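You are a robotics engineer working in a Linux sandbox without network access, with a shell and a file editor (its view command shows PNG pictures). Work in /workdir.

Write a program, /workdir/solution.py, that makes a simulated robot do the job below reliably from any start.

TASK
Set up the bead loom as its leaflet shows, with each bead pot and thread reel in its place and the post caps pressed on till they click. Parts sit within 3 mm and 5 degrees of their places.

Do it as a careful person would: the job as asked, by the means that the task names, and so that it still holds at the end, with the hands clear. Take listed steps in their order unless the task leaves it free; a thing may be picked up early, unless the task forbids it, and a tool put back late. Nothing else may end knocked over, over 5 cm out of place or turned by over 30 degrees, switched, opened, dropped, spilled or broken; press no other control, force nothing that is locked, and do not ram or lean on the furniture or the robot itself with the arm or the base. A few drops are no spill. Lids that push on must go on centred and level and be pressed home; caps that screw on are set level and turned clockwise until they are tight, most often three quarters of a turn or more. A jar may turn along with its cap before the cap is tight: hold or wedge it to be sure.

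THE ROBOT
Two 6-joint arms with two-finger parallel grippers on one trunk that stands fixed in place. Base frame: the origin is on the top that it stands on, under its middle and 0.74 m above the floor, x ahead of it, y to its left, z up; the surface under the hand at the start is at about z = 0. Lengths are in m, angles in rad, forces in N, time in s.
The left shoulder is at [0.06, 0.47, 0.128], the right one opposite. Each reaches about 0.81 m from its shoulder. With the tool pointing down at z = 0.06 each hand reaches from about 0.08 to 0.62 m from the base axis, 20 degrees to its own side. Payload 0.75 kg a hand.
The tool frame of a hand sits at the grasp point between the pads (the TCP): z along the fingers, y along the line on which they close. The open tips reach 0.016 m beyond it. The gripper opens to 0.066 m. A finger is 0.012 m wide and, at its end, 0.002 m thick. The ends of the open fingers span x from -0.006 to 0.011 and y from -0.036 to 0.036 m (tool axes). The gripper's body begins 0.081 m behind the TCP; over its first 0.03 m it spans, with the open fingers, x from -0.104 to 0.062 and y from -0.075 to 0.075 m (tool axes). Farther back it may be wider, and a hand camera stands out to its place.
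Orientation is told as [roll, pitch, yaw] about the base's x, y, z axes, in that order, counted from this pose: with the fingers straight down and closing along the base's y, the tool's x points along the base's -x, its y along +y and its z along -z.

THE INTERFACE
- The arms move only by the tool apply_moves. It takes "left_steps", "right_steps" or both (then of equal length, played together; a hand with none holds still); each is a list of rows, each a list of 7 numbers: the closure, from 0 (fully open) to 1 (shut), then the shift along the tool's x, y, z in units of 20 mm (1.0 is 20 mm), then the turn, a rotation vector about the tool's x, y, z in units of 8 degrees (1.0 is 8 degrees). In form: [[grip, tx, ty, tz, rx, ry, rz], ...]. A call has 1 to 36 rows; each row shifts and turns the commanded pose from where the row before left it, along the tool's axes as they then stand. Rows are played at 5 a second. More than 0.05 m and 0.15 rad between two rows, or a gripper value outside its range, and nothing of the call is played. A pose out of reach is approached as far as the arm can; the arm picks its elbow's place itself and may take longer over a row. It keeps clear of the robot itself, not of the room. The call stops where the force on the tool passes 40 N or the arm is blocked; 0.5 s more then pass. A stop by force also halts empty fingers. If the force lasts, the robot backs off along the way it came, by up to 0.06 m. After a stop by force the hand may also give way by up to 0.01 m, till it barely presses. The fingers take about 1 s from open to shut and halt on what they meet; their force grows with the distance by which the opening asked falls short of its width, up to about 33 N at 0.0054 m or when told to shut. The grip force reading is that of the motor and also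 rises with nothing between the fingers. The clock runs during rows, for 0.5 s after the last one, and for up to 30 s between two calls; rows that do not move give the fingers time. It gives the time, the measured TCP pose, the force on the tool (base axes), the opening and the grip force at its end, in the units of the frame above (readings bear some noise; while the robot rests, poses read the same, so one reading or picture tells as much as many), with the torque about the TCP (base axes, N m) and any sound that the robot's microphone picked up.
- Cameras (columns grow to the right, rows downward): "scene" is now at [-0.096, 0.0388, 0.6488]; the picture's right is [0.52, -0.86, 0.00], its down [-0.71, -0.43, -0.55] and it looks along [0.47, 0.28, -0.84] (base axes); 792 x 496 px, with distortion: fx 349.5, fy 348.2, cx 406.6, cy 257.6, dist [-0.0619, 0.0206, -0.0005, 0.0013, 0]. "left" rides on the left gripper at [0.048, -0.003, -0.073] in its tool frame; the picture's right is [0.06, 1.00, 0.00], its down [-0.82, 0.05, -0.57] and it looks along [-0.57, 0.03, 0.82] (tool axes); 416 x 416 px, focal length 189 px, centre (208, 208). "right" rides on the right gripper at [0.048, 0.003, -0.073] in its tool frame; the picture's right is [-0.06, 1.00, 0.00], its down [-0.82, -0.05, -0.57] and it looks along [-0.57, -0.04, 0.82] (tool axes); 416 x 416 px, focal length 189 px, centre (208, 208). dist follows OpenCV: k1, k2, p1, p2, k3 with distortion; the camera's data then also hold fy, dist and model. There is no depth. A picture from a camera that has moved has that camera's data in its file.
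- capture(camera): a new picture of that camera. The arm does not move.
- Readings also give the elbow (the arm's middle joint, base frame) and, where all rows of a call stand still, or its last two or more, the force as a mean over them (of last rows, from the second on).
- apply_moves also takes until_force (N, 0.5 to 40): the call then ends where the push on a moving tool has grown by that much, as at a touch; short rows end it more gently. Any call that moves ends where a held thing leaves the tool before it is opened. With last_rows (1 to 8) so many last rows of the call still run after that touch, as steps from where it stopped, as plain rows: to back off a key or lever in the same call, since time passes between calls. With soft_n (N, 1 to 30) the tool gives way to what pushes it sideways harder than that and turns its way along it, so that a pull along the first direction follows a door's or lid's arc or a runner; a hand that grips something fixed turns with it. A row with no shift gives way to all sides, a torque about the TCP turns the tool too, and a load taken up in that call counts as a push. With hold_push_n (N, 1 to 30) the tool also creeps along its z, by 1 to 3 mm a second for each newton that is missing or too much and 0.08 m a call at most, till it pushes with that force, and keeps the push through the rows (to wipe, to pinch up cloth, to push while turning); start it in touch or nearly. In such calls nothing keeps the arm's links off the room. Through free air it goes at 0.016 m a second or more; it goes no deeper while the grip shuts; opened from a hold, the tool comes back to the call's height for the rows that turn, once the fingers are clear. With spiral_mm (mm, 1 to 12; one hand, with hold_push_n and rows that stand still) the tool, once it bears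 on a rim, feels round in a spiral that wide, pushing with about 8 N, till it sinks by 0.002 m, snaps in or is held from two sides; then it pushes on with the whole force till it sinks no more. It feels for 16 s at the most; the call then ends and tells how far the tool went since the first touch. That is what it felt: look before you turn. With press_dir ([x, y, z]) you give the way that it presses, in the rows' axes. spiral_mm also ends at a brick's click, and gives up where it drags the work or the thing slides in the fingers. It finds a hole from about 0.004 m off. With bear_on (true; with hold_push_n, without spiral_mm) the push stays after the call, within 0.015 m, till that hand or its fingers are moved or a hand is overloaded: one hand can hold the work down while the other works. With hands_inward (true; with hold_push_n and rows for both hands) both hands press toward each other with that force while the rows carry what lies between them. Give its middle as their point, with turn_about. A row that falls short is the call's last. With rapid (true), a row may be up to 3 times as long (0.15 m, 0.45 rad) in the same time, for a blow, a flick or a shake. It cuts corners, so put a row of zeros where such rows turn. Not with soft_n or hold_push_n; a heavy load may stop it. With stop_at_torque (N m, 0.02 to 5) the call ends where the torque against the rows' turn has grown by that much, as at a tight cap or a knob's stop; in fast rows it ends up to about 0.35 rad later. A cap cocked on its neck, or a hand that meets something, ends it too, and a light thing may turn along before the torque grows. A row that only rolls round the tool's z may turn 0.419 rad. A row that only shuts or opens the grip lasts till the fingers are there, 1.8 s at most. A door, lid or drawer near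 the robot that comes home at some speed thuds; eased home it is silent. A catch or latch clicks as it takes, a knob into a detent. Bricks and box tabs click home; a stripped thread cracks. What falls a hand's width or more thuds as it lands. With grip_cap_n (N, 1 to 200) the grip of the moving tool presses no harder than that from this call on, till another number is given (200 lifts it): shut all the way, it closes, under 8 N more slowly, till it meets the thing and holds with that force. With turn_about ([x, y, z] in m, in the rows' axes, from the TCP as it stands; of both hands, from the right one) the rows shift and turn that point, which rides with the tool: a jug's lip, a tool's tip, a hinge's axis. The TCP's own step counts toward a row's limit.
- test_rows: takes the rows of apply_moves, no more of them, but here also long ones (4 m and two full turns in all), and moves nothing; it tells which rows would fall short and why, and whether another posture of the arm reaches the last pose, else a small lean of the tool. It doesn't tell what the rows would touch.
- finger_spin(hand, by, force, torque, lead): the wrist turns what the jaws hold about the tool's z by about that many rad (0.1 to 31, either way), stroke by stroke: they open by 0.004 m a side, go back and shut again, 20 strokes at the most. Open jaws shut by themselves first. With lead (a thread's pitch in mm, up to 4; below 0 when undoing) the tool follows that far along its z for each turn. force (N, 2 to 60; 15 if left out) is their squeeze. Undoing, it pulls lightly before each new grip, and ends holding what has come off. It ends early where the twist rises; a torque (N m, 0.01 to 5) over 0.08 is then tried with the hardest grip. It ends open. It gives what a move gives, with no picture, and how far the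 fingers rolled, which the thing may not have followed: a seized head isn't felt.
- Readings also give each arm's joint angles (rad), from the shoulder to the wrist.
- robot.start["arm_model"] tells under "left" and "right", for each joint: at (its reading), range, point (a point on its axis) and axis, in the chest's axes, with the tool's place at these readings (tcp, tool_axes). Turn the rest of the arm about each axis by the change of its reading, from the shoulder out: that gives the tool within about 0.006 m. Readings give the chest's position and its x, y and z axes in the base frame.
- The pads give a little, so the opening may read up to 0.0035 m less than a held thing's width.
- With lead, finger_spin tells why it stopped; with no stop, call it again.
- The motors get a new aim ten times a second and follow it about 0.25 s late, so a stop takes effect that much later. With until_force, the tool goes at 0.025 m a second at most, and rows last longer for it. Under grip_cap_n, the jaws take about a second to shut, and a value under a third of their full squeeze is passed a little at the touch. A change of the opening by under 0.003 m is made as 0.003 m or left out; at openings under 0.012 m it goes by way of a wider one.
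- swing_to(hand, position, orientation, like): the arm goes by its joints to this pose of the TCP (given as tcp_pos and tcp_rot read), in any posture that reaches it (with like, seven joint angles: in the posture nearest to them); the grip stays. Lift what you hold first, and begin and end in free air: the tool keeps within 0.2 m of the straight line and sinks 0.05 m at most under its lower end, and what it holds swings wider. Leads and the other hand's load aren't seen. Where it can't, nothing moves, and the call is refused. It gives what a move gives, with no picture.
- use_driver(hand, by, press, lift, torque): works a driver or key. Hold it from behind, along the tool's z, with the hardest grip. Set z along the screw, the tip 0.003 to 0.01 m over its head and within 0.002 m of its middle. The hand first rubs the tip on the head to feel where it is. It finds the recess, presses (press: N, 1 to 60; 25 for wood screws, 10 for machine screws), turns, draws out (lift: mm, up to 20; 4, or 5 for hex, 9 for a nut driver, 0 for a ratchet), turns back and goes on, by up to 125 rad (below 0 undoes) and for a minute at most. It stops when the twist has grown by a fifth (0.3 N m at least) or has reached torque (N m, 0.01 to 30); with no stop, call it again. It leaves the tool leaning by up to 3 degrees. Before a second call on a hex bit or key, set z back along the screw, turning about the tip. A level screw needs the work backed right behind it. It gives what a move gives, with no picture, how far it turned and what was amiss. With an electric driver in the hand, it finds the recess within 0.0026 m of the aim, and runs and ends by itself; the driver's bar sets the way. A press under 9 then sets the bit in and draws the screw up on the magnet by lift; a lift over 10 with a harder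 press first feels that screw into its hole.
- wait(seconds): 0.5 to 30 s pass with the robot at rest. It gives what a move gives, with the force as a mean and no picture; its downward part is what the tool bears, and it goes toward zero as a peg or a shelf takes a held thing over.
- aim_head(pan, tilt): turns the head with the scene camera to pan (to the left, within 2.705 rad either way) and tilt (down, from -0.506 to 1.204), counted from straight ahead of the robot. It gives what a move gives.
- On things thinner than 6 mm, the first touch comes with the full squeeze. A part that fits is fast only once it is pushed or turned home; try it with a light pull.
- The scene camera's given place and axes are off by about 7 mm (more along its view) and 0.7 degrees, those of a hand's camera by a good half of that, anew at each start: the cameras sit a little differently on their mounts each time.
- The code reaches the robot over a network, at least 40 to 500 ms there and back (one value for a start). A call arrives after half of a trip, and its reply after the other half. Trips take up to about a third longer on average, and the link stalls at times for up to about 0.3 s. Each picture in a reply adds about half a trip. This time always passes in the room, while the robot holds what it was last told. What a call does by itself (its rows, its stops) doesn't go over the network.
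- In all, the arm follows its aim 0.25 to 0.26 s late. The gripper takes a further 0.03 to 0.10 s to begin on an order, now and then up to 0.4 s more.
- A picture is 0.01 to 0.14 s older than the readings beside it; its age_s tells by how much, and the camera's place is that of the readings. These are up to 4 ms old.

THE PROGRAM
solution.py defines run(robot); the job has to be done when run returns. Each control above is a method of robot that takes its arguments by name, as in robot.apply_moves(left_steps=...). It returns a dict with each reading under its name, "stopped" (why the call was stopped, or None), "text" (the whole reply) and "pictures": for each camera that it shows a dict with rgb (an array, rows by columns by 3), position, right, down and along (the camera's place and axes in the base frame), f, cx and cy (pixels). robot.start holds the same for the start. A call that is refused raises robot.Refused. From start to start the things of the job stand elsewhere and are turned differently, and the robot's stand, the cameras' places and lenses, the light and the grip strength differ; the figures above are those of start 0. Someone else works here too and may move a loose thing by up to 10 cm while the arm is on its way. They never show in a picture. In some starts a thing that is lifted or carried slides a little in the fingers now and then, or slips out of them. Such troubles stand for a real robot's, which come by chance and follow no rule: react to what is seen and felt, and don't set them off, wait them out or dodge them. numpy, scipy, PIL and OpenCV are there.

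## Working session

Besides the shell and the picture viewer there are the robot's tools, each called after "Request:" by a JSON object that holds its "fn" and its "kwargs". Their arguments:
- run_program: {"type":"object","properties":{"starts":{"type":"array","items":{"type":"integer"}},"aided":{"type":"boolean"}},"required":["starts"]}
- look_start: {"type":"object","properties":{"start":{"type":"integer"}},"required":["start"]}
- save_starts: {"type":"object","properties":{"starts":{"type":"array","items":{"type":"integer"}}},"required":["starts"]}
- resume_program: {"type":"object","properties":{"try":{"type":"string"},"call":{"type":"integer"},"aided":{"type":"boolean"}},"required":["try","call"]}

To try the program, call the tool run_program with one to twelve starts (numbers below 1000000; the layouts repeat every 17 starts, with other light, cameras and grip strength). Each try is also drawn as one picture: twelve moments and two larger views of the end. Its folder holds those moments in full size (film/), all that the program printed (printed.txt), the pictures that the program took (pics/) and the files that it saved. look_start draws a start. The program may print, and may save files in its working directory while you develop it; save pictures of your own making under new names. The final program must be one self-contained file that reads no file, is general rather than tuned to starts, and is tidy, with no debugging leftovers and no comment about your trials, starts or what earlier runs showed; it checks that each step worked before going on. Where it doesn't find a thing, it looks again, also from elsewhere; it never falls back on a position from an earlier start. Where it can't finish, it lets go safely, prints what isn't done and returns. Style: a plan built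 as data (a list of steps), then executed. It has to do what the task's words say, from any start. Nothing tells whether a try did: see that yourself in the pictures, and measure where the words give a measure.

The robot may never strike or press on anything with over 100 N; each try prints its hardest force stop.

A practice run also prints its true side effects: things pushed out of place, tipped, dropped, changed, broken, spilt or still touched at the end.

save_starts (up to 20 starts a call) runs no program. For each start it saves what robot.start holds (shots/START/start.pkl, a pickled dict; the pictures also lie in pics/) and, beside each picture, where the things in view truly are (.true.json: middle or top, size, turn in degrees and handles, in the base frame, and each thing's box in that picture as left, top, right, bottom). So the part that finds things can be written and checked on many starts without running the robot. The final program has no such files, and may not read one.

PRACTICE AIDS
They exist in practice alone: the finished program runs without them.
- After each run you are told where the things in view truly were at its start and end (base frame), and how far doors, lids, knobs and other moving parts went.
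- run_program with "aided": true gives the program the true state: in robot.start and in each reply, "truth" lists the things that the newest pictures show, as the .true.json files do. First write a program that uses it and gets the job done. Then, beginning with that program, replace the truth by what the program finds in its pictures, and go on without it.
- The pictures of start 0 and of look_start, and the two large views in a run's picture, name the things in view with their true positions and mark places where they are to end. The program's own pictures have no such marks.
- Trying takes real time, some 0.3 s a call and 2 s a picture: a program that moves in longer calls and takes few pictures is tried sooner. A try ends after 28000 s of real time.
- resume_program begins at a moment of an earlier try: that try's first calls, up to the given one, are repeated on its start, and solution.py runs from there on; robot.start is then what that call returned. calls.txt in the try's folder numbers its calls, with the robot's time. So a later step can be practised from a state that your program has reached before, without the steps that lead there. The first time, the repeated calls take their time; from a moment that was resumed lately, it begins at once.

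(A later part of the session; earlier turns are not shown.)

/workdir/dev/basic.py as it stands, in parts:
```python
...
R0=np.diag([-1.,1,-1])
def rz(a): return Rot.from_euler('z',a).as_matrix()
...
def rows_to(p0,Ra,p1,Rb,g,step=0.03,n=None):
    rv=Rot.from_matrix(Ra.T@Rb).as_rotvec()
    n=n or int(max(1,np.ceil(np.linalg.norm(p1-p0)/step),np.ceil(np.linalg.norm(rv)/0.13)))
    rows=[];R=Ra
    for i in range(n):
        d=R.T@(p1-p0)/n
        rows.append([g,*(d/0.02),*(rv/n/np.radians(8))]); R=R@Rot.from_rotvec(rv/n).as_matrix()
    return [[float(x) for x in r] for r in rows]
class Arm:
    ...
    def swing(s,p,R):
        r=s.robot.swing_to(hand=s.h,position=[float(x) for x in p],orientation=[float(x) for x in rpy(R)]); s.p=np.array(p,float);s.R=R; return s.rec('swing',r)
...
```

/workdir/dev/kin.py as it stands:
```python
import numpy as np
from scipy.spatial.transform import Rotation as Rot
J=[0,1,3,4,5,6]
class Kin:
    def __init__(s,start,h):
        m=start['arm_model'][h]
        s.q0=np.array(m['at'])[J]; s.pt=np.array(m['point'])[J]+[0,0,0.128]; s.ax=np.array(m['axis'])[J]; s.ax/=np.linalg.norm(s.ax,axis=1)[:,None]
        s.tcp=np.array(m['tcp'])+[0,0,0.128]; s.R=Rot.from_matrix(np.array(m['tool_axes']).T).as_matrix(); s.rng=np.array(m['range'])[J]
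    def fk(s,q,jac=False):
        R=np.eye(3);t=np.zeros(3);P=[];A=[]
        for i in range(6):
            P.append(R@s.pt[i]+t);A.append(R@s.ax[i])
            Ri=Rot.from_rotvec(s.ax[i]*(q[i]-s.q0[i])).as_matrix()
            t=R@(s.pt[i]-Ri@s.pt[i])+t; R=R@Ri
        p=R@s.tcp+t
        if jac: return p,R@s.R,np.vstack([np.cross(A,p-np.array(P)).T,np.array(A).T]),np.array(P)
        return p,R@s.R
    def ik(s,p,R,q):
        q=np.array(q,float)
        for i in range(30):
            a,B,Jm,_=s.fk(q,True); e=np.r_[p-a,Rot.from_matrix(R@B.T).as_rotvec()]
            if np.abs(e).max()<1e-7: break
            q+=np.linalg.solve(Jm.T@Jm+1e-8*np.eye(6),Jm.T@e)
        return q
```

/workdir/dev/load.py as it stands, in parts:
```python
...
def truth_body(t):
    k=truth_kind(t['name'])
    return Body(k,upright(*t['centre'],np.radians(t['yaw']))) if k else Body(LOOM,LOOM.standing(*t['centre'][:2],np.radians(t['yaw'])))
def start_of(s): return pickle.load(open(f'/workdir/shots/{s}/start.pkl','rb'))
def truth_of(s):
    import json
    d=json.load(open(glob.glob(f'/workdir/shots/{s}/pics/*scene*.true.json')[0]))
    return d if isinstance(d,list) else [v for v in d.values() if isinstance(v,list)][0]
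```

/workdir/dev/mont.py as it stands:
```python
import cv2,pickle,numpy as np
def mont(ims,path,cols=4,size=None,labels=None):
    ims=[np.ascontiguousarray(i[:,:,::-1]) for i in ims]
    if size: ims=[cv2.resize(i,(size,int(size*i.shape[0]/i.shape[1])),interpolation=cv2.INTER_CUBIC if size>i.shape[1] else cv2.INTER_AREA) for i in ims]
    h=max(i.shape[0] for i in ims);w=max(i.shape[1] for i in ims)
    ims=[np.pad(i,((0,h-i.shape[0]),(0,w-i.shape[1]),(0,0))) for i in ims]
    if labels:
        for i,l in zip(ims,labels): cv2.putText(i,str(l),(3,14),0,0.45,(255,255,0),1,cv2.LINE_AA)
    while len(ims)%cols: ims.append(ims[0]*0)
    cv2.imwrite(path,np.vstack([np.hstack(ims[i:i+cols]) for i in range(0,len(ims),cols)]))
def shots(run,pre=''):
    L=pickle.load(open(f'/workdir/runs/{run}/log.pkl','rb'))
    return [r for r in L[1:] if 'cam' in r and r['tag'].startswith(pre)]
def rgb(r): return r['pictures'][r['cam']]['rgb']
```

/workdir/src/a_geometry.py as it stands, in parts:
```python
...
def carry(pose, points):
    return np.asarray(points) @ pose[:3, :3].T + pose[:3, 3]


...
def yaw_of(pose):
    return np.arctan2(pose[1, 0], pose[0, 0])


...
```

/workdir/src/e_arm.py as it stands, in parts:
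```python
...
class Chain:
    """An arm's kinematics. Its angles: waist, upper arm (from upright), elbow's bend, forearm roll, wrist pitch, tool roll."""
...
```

```bash
cd /workdir; ls runs shots shots/0 shots/0/pics start0 start0/pics; cat solution.py | head -60; cat dev/basic.py
```

```text
runs:
002_start2
003_start2
004_start11
004_start2
004_start5
005_start14
005_start9
006_start9
007_start10
007_start13
007_start4
008_start10
008_start13
008_start4

shots:
0
1
10
11
12
13
14
15
16
2
3
4
5
6
7
8
9

shots/0:
pics
start.pkl

shots/0/pics:
000_left.json
000_left.png
000_left.true.json
000_right.json
000_right.png
000_right.true.json
000_scene.json
000_scene.png
000_scene.true.json

start0:
pics

start0/pics:
000_left.json
000_left.png
000_right.json
000_right.png
000_scene.json
000_scene.png
import sys; sys.path.insert(0,'/workdir/dev')
from basic import *
from kin import *
def run(robot):
    log=[robot.start]; T=robot.start['truth']; rng=np.random.default_rng(0)
    L=Arm(robot,'left',log);Rr=Arm(robot,'right',log)
    try:
        Rr.swing([0.25,-0.3,0.2],rz(0.6)@R0)
        L.swing([0.28,0.2,0.15],rz(-0.9)@R0)
        K=Kin(robot.start,'left')
        def path(qs,tag,still=0):
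            rows=[]
            for q in qs:
                p,R=K.fk(q); rows+=rows_to(L.p,L.R,p,R,0,n=1); L.p,L.R=p,R
            r=robot.apply_moves(left_steps=rows+[[0]*7]*still); L.rec(tag,r,qc=np.array(qs[-1]))
        L.go([0.27,0.12,0.10],still=3)
        q0=K.ik(L.p,L.R,np.array(L.r['left_joint angles'])[J]); q=q0.copy()
        st=np.array([2,5,4,2,2,2])*1e-3
        for s in []:
            q=q+s*st; path([q],'stair')
        L.wait(2); L.wait(2)
        amp=np.array([12,30,20,10,-12,12])*1e-3
        for k in range(6):
            path([q0+rng.uniform(-1,1,6)*0.04*np.array([1,0.6,0.6,1,1,1])],'away')
            n=8 if k<3 else 6
            path([q0+amp*(-1)**i*(1-i/n) for i in range(n) for _ in range(1 if k<3 else 2)]+[q0],'dither',1)
        for k in range(5):
            L.go(np.array([0.27,0.12,0.14])+rng.uniform(-0.02,0.02,3)); L.go([0.27,0.12,0.13])
            L.go([0.27,0.12,0.11],step=0.005,tag='desc'); L.go([0.27,0.12,0.10],step=0.0025,tag='desc'); L.go([0.27,0.12,0.09],step=0.0025,tag='desc'); L.wait(0.5)
        L.go([0.25,0.25,0.2])
        for A,sg in((L,1),(Rr,-1)):
            sh=np.array([0.06,0.47*sg])
            for g in (0,0.35,0.7,1):
                A.grip(g); A.wait(0.5); A.shot(tag='finger')
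            A.grip(0)
            for t in T:
                c=np.array(t['centre']);c[2]=0; d=c[:2]-sh; rad=np.arctan2(d[1],d[0])
                if t['name']=='loom base' or np.linalg.norm(d)>0.53 or abs(rad)>1.25 or c[0]>0.46 or c[1]*sg<(0.02 if sg>0 else -0.02) or np.linalg.norm(d)<0.2: continue
                for dy,z in((0.9,0.115),(-0.7,0.10 if t['size'][2]>0.05 else 0.085)):
                    A.go(c+[0,0,z],rz(rad+dy)@R0,still=3); A.shot(tag='part '+t['name'])
                A.go(c+[0,0,0.13])
            A.go([0.25,0.4*sg,0.2],R0)
    finally:
        pickle.dump(log,open('log.pkl','wb'))
import time, pickle
import numpy as np
from scipy.spatial.transform import Rotation as Rot
R0=np.diag([-1.,1,-1])
def rz(a): return Rot.from_euler('z',a).as_matrix()
def pose(r,h):
    return np.array(r[h+'_tcp_pos']), Rot.from_euler('xyz',r[h+'_tcp_rot']).as_matrix()@R0
def rpy(R): return Rot.from_matrix(R@R0.T).as_euler('xyz')
def rows_to(p0,Ra,p1,Rb,g,step=0.03,n=None):
    rv=Rot.from_matrix(Ra.T@Rb).as_rotvec()
    n=n or int(max(1,np.ceil(np.linalg.norm(p1-p0)/step),np.ceil(np.linalg.norm(rv)/0.13)))
    rows=[];R=Ra
    for i in range(n):
        d=R.T@(p1-p0)/n
        rows.append([g,*(d/0.02),*(rv/n/np.radians(8))]); R=R@Rot.from_rotvec(rv/n).as_matrix()
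    return [[float(x) for x in r] for r in rows]
class Arm:
    def __init__(s,robot,h,log):
        s.robot=robot;s.h=h;s.log=log;s.r=robot.start;s.p,s.R=pose(s.r,h);s.g=0
    def rec(s,tag,r,**k):
        s.r=r; d={a:b for a,b in r.items() if a not in('text',)}; d.update(tag=tag,hand=s.h,cmd_p=s.p.copy(),cmd_R=s.R.copy(),**k); s.log.append(d); return r
    def swing(s,p,R):
        r=s.robot.swing_to(hand=s.h,position=[float(x) for x in p],orientation=[float(x) for x in rpy(R)]); s.p=np.array(p,float);s.R=R; return s.rec('swing',r)
    def go(s,p,R=None,step=0.03,still=0,tag='go',**k):
        R=s.R if R is None else R; p=np.array(p,float)
        rows=rows_to(s.p,s.R,p,R,s.g,step)+[[s.g,0,0,0,0,0,0]]*still
        s.p=p;s.R=R
        while rows:
            r=s.robot.apply_moves(**{s.h+'_steps':rows[:36]},**k); rows=rows[36:]
        if r['stopped']: print('stopped',r['stopped'])
        return s.rec(tag,r)
    def grip(s,g,**k):
        s.g=g; return s.rec('grip',s.robot.apply_moves(**{s.h+'_steps':[[g,0,0,0,0,0,0]]*2},**k))
    def wait(s,t=0.5): return s.rec('wait',s.robot.wait(seconds=t))
    def shot(s,cam=None,tag='shot'):
        c=s.robot.capture(camera=cam or s.h); d={a:b for a,b in s.r.items() if a not in('text',)}; d.update(tag=tag,hand=s.h,cam=cam or s.h,pictures=c['pictures'],truth=c.get('truth'),cmd_p=s.p.copy(),cmd_R=s.R.copy()); s.log.append(d); return c
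```

View /workdir/tmp/a.png

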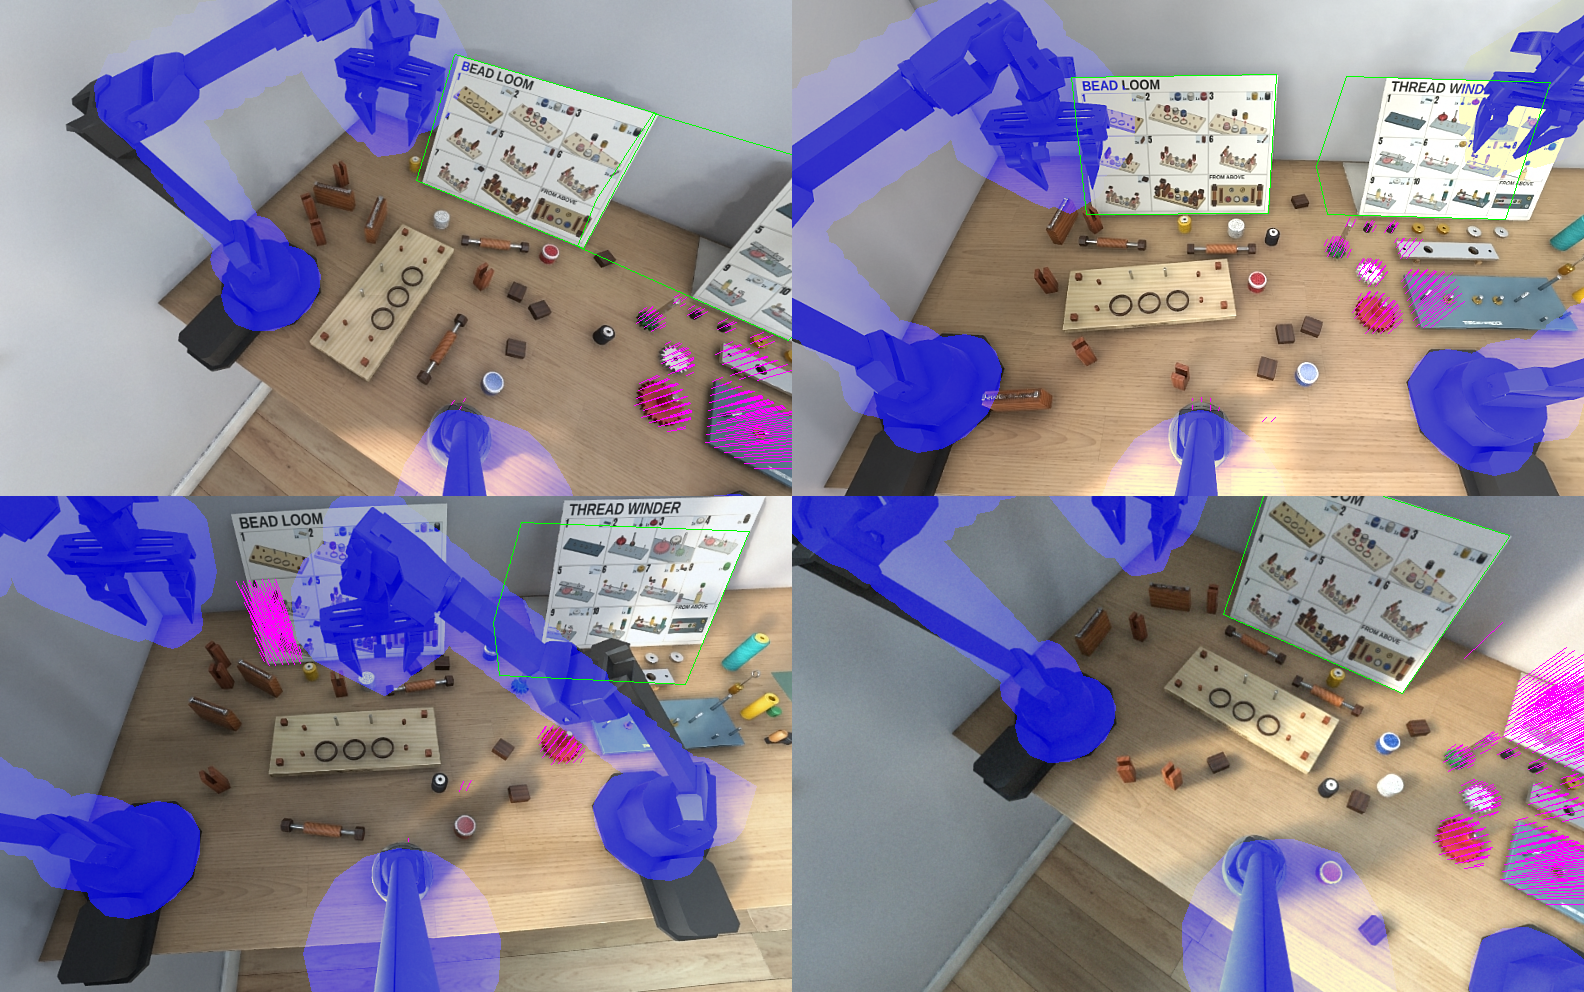

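```bash
cd /workdir; cat > dev/t12.py <<'E'
exec(open('/workdir/dev/load.py').read())
ims=[]
for s in range(17):
    st=start_of(s); T=truth_of(s); B=[truth_body(t) for t in T]
    im=np.full((330,400,3),255,np.uint8)
    def px(p): return np.int32(np.c_[(0.65-np.atleast_2d(p)[:,1])*420,(0.62-np.atleast_2d(p)[:,0])*420])
    for b in B:
        for so in b.solids:
            cv2.polylines(im,[cv2.convexHull(px(carry(b.pose,so.corners)))],True,{'cap':(0,0,0),'post':(200,80,0),'comb':(200,0,0),'roller':(0,150,0),'pot':(0,0,255),'reel':(200,0,200),'loom':(120,120,120)}[b.kind.shape])
    for h in SIDES:
        c=Chain(st,h); cv2.circle(im,tuple(px(c.shoulder)[0].tolist()),int(.105*420),(0,0,0))
        for r in(0.53,): cv2.circle(im,tuple(px(c.shoulder)[0].tolist()),int(r*420),(200,200,200))
        sg=np.sign(c.shoulder[1]); cv2.line(im,tuple(px(c.shoulder)[0].tolist()),tuple(px(c.shoulder+0.6*np.array([np.cos(1.3),-sg*np.sin(1.3),0]))[0].tolist()),(200,200,200))
    cv2.circle(im,tuple(px(np.zeros(3))[0].tolist()),21,(0,0,0))
    cv2.line(im,tuple(px(np.array([.5,.48,0]))[0].tolist()),tuple(px(np.array([.5,.04,0]))[0].tolist()),(0,0,0))
    print(s,B[0].at[:2].round(3),round(np.degrees(yaw_of(B[0].pose))),Chain(st,'left').shoulder,st['left_tcp_pos'],st['right_tcp_pos'])
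    ims.append(im)
mont(ims,'/workdir/tmp/a.png',5,labels=range(17))
E
python3 dev/t12.py
```

```text
0 [0.17 0.24] 0 [0.06 0.47 0.13] [0.2874, 0.3039, 0.3178] [0.3963, -0.4699, 0.2047]
1 [0.28 0.15] -87 [0.06 0.47 0.13] [0.2798, 0.2177, 0.296] [0.3969, -0.47, 0.2908]
2 [0.26 0.11] -83 [0.06 0.47 0.13] [0.2932, 0.1986, 0.2968] [0.3968, -0.4702, 0.2937]
3 [0.26 0.21] -92 [0.06 0.47 0.13] [0.3075, 0.3959, 0.3088] [0.3962, -0.4702, 0.2044]
4 [0.26 0.1 ] -87 [0.06 0.47 0.13] [0.2799, 0.2177, 0.3269] [0.3528, -0.0323, 0.2149]
5 [0.27 0.08] -83 [0.06 0.47 0.13] [0.3029, 0.3383, 0.3273] [0.2893, -0.0158, 0.2156]
6 [0.17 0.07] 97 [0.06 0.47 0.13] [0.2703, 0.2296, 0.3299] [0.3447, -0.0816, 0.2157]
7 [0.27 0.08] -90 [0.06 0.47 0.13] [0.3384, 0.3172, 0.2945] [0.2895, 0.0092, 0.2139]
8 [0.26 0.12] -91 [0.06 0.47 0.13] [0.2833, 0.3872, 0.306] [0.3958, -0.4704, 0.2047]
9 [0.29 0.14] -92 [0.06 0.47 0.13] [0.3064, 0.4239, 0.2414] [0.3959, -0.4711, 0.2047]
10 [0.27 0.11] -90 [0.06 0.47 0.13] [0.2989, 0.3323, 0.2639] [0.3955, -0.4693, 0.2047]
11 [0.28 0.08] -86 [0.06 0.47 0.13] [0.2866, 0.3056, 0.3267] [0.396, -0.4697, 0.2045]
12 [0.27 0.13] -90 [0.06 0.47 0.13] [0.3392, 0.4687, 0.2632] [0.396, -0.4697, 0.2047]
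13 [0.28 0.16] -92 [0.06 0.47 0.13] [0.2861, 0.3891, 0.2753] [0.3958, -0.4698, 0.2048]
14 [0.29 0.15] -90 [0.06 0.47 0.13] [0.2947, 0.2972, 0.32] [0.2898, -0.0142, 0.215]
15 [0.27 0.13] -90 [0.06 0.47 0.13] [0.3196, 0.3984, 0.2551] [0.3953, -0.4705, 0.2046]
16 [0.27 0.1 ] -87 [0.06 0.47 0.13] [0.2743, 0.2245, 0.3121] [0.29, -0.0012, 0.2146]
```

View /workdir/tmp/a.png

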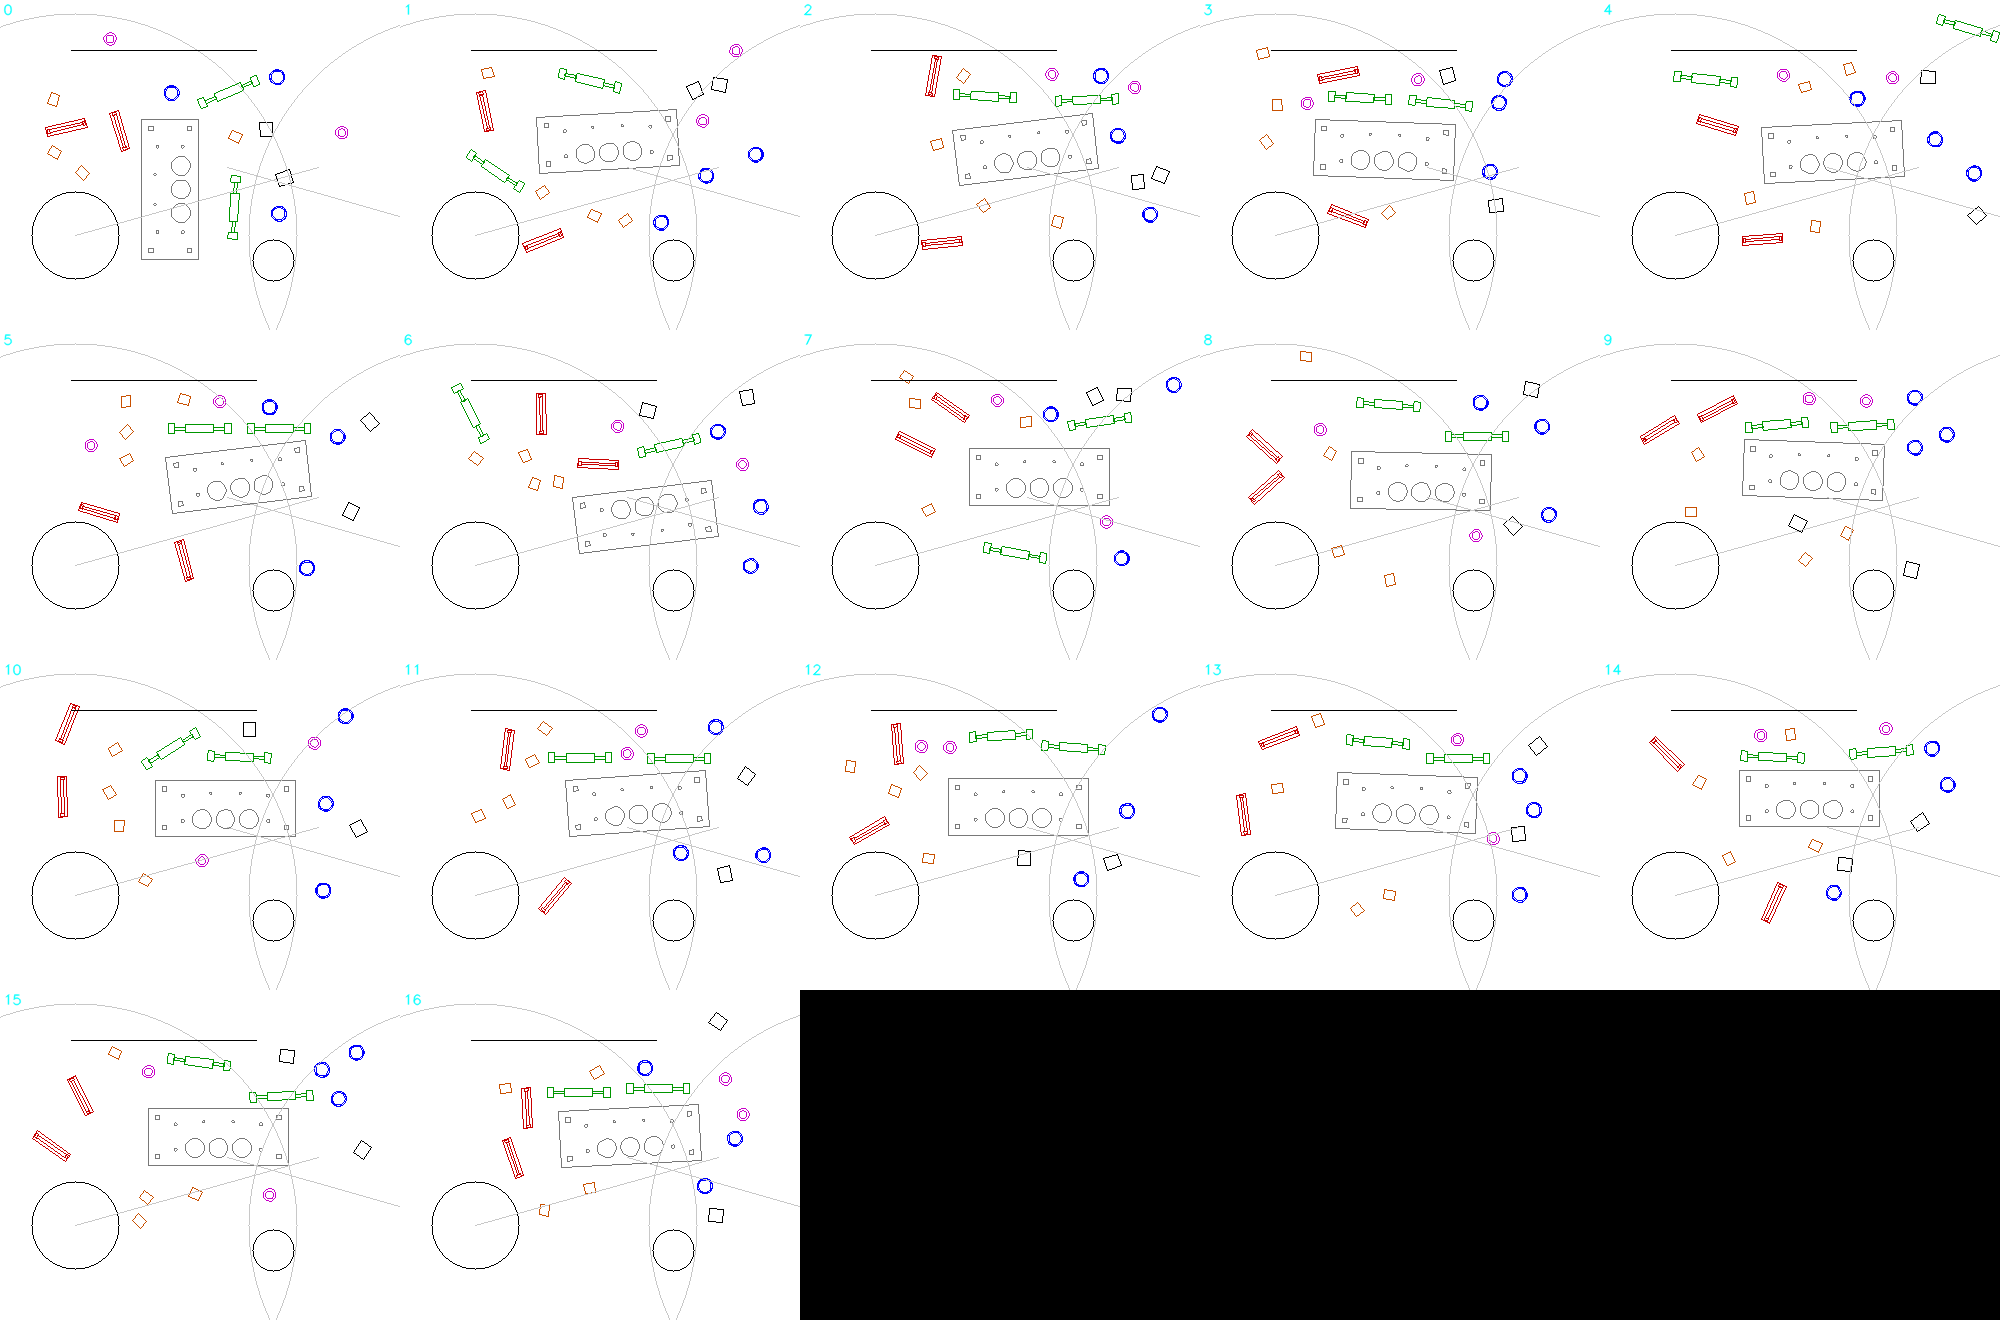

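```bash
cd /workdir; cat > solution.py <<'E'
import sys; sys.path.insert(0,'/workdir/dev')
from basic import *
from kin import *
def run(robot):
    log=[robot.start]; out=open('out.txt','w')
    L=Arm(robot,'left',log)
    L.swing([0.25,0.3,0.2],rz(-0.7)@R0)
    print(robot.start['arm_model']['left']['range'],file=out)
    sh=np.array([0.06,0.47,0])
    for r in (0.15,0.2,0.25,0.3,0.35,0.4,0.47):
      for z in (0.06,0.18):
        for yaw in (0,np.pi/2):
          line=[]
          for q in (1.3,1.36,1.45,1.6,1.75):
            p=sh+[r*np.cos(q),-r*np.sin(q),z]; R=rz(-q+yaw)@R0
            try:
                t=robot.test_rows(left_steps=rows_to(L.p,L.R,p,R,0,n=4))['text']
            except Exception as e: t=str(e)
            print(r,z,round(yaw,1),q,t.replace('\n',' | ')[:400],file=out)
    out.close()
E
```

```text
(no output)
```

Request:
{"fn": "run_program", "kwargs": {"starts": [0], "aided": true}}

```text
start 0: the program ran to its end; ended at 31 s after 141 calls; force stops 0; side effects: none; picture: runs/009_start0/film.png
truly, at the start (base frame, m): loom base middle [0.169, 0.245, 0.024], turned 0.0 degrees; slotted post middle [0.383, 0.522, 0.032], turned -20.0 degrees; slotted post middle [0.257, 0.52, 0.032], turned 60.0 degrees; slotted post middle [0.294, 0.09, 0.032], turned 66.0 degrees; slotted post middle [0.208, 0.453, 0.032], turned -132.0 degrees; warp roller middle [0.126, 0.092, 0.012], turned -93.0 degrees; warp comb middle [0.308, 0.365, 0.03], turned -73.0 degrees; warp roller middle [0.401, 0.105, 0.012], turned -157.0 degrees; warp comb middle [0.317, 0.492, 0.03], turned -167.0 degrees; red bead pot middle [0.436, -0.01, 0.014], turned -68.0 degrees; white bead pot middle [0.398, 0.241, 0.014], turned -177.0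 degrees; blue bead pot middle [0.111, -0.014, 0.014], turned 67.0 degrees; black thread reel middle [0.304, -0.164, 0.019], turned 146.0 degrees; yellow thread reel middle [0.527, 0.388, 0.019], turned -54.0 degrees; post cap middle [0.312, 0.016, 0.008], turned 2.0 degrees; post cap middle [0.196, -0.027, 0.008], turned -73.0 degrees
truly, at the end (base frame, m): loom base middle [0.169, 0.245, 0.024], turned 0.0 degrees; slotted post middle [0.383, 0.522, 0.032], turned -20.0 degrees; slotted post middle [0.257, 0.52, 0.032], turned 60.0 degrees; slotted post middle [0.294, 0.09, 0.032], turned 66.0 degrees; slotted post middle [0.208, 0.453, 0.032], turned -132.0 degrees; warp roller middle [0.126, 0.092, 0.012], turned -93.0 degrees; warp comb middle [0.308, 0.365, 0.03], turned -73.0 degrees; warp roller middle [0.401, 0.105, 0.012], turned -157.0 degrees; warp comb middle [0.317, 0.492, 0.03], turned -167.0 degrees; red bead pot middle [0.436, -0.01, 0.014], turned -68.0 degrees; white bead pot middle [0.398, 0.241, 0.014], turned -177.0 degrees; blue bead pot middle [0.111, -0.014, 0.014], turned 67.0 degrees; black thread reel middle [0.304, -0.164, 0.019], turned 146.0 degrees; yellow thread reel middle [0.527, 0.388, 0.019], turned -54.0 degrees; post cap middle [0.312, 0.016, 0.008], turned 2.0 degrees; post cap middle [0.196, -0.027, 0.008], turned -73.0 degrees
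```

```bash
cd /workdir; head -7 runs/009_start0/out.txt; python3 - <<'E'
import collections
L=open('/workdir/runs/009_start0/out.txt').read().split('\n')[1:-1]
d=collections.OrderedDict(); kinds={}
import re
for l in L:
    a=l.split(' ',4); k=re.sub(r'[-\d.]+','#',a[4]); kinds.setdefault(k,(len(kinds),a[4]))
    d.setdefault(tuple(a[:3]),[]).append(kinds[k][0])
for k,v in d.items(): print(k,v)
for k,v in kinds.items(): print(v)
E
```

```text
[[-3.05433, 3.05433], [-1.81514, 1.22173], [0.0, 0.0], [0.03491, 3.10669], [-3.05433, 3.05433], [-1.8326, 2.19911], [-3.05433, 3.05433]]
0.15 0.06 0 1.3 every row is in reach
0.15 0.06 0 1.36 left hand would fall short: row 4 (row 4: the arm would meet the robot's body; short by 0.004 m and 0.017 rad; no clear posture reaches the last pose from here; it does with the tool turned by [-0.052, 0.262, 0.0] rad about the base axes)
0.15 0.06 0 1.45 left hand would fall short: row 4 (row 4: the arm would meet the robot's body; short by 0.023 m and 0.07 rad; no clear posture reaches the last pose from here; it does with the tool turned by [-0.035, 0.262, 0.0] rad about the base axes)
0.15 0.06 0 1.6 left hand would fall short: row 4 (row 4: the arm would meet the robot's body; short by 0.051 m and 0.175 rad; no clear posture reaches the last pose from here; it does with the tool turned by [0.0, 0.262, 0.0] rad about the base axes)
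0.15 0.06 0 1.75 left hand would fall short: row 3, 4 (row 3: the arm would meet the robot's body; short by 0.011 m and 0.052 rad; no clear posture reaches the last pose from here; it does with the tool turned by [0.087, 0.524, 0.0] rad about the base axes)
0.15 0.06 1.6 1.3 left hand would fall short: row 4 (row 4: the arm would meet the robot's body; short by 0.013 m and 0.052 rad; no clear posture reaches the last pose from here; it does with the tool turned by [0.244, 0.07, 0.0] rad about the base axes)
('0.15', '0.06', '0') [0, 1, 1, 1, 2]
('0.15', '0.06', '1.6') [1, 1, 1, 1, 3]
('0.15', '0.18', '0') [0, 1, 1, 1, 2]
('0.15', '0.18', '1.6') [0, 1, 1, 1, 2]
('0.2', '0.06', '0') [0, 1, 1, 1, 2]
('0.2', '0.06', '1.6') [0, 1, 1, 1, 2]
('0.2', '0.18', '0') [0, 1, 1, 2, 2]
('0.2', '0.18', '1.6') [0, 1, 1, 2, 2]
('0.25', '0.06', '0') [0, 1, 1, 2, 3]
('0.25', '0.06', '1.6') [0, 1, 1, 2, 3]
('0.25', '0.18', '0') [0, 1, 1, 2, 3]
('0.25', '0.18', '1.6') [0, 1, 1, 2, 3]
('0.3', '0.06', '0') [0, 1, 1, 2, 3]
('0.3', '0.06', '1.6') [0, 1, 1, 2, 3]
('0.3', '0.18', '0') [0, 1, 1, 2, 3]
('0.3', '0.18', '1.6') [0, 1, 1, 2, 3]
('0.35', '0.06', '0') [0, 1, 1, 2, 3]
('0.35', '0.06', '1.6') [0, 1, 1, 2, 3]
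('0.35', '0.18', '0') [0, 1, 1, 2, 3]
('0.35', '0.18', '1.6') [0, 1, 1, 2, 3]
('0.4', '0.06', '0') [0, 1, 1, 3, 4]
('0.4', '0.06', '1.6') [0, 1, 1, 3, 4]
('0.4', '0.18', '0') [0, 1, 1, 3, 4]
('0.4', '0.18', '1.6') [0, 1, 1, 3, 4]
('0.47', '0.06', '0') [0, 1, 2, 3, 4]
('0.47', '0.06', '1.6') [0, 1, 1, 3, 4]
('0.47', '0.18', '0') [0, 1, 2, 3, 4]
('0.47', '0.18', '1.6') [0, 1, 2, 3, 4]
(0, 'every row is in reach')
(1, "left hand would fall short: row 4 (row 4: the arm would meet the robot's body; short by 0.004 m and 0.017 rad; no clear posture reaches the last pose from here; it does with the tool turned by [-0.052, 0.262, 0.0] rad about the base axes)")
(2, "left hand would fall short: row 3, 4 (row 3: the arm would meet the robot's body; short by 0.011 m and 0.052 rad; no clear posture reaches the last pose from here; it does with the tool turned by [0.087, 0.524, 0.0] rad about the base axes)")
(3, "left hand would fall short: row 3, 4 (row 3: the arm would meet the robot's body; short by 0.011 m and 0.017 rad; no clear posture reaches the last pose from here)")
(4, "left hand would fall short: row 2, 3, 4 (row 2: the arm would meet the robot's body; short by 0.009 m and 0.017 rad; no clear posture reaches the last pose from here)")
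```

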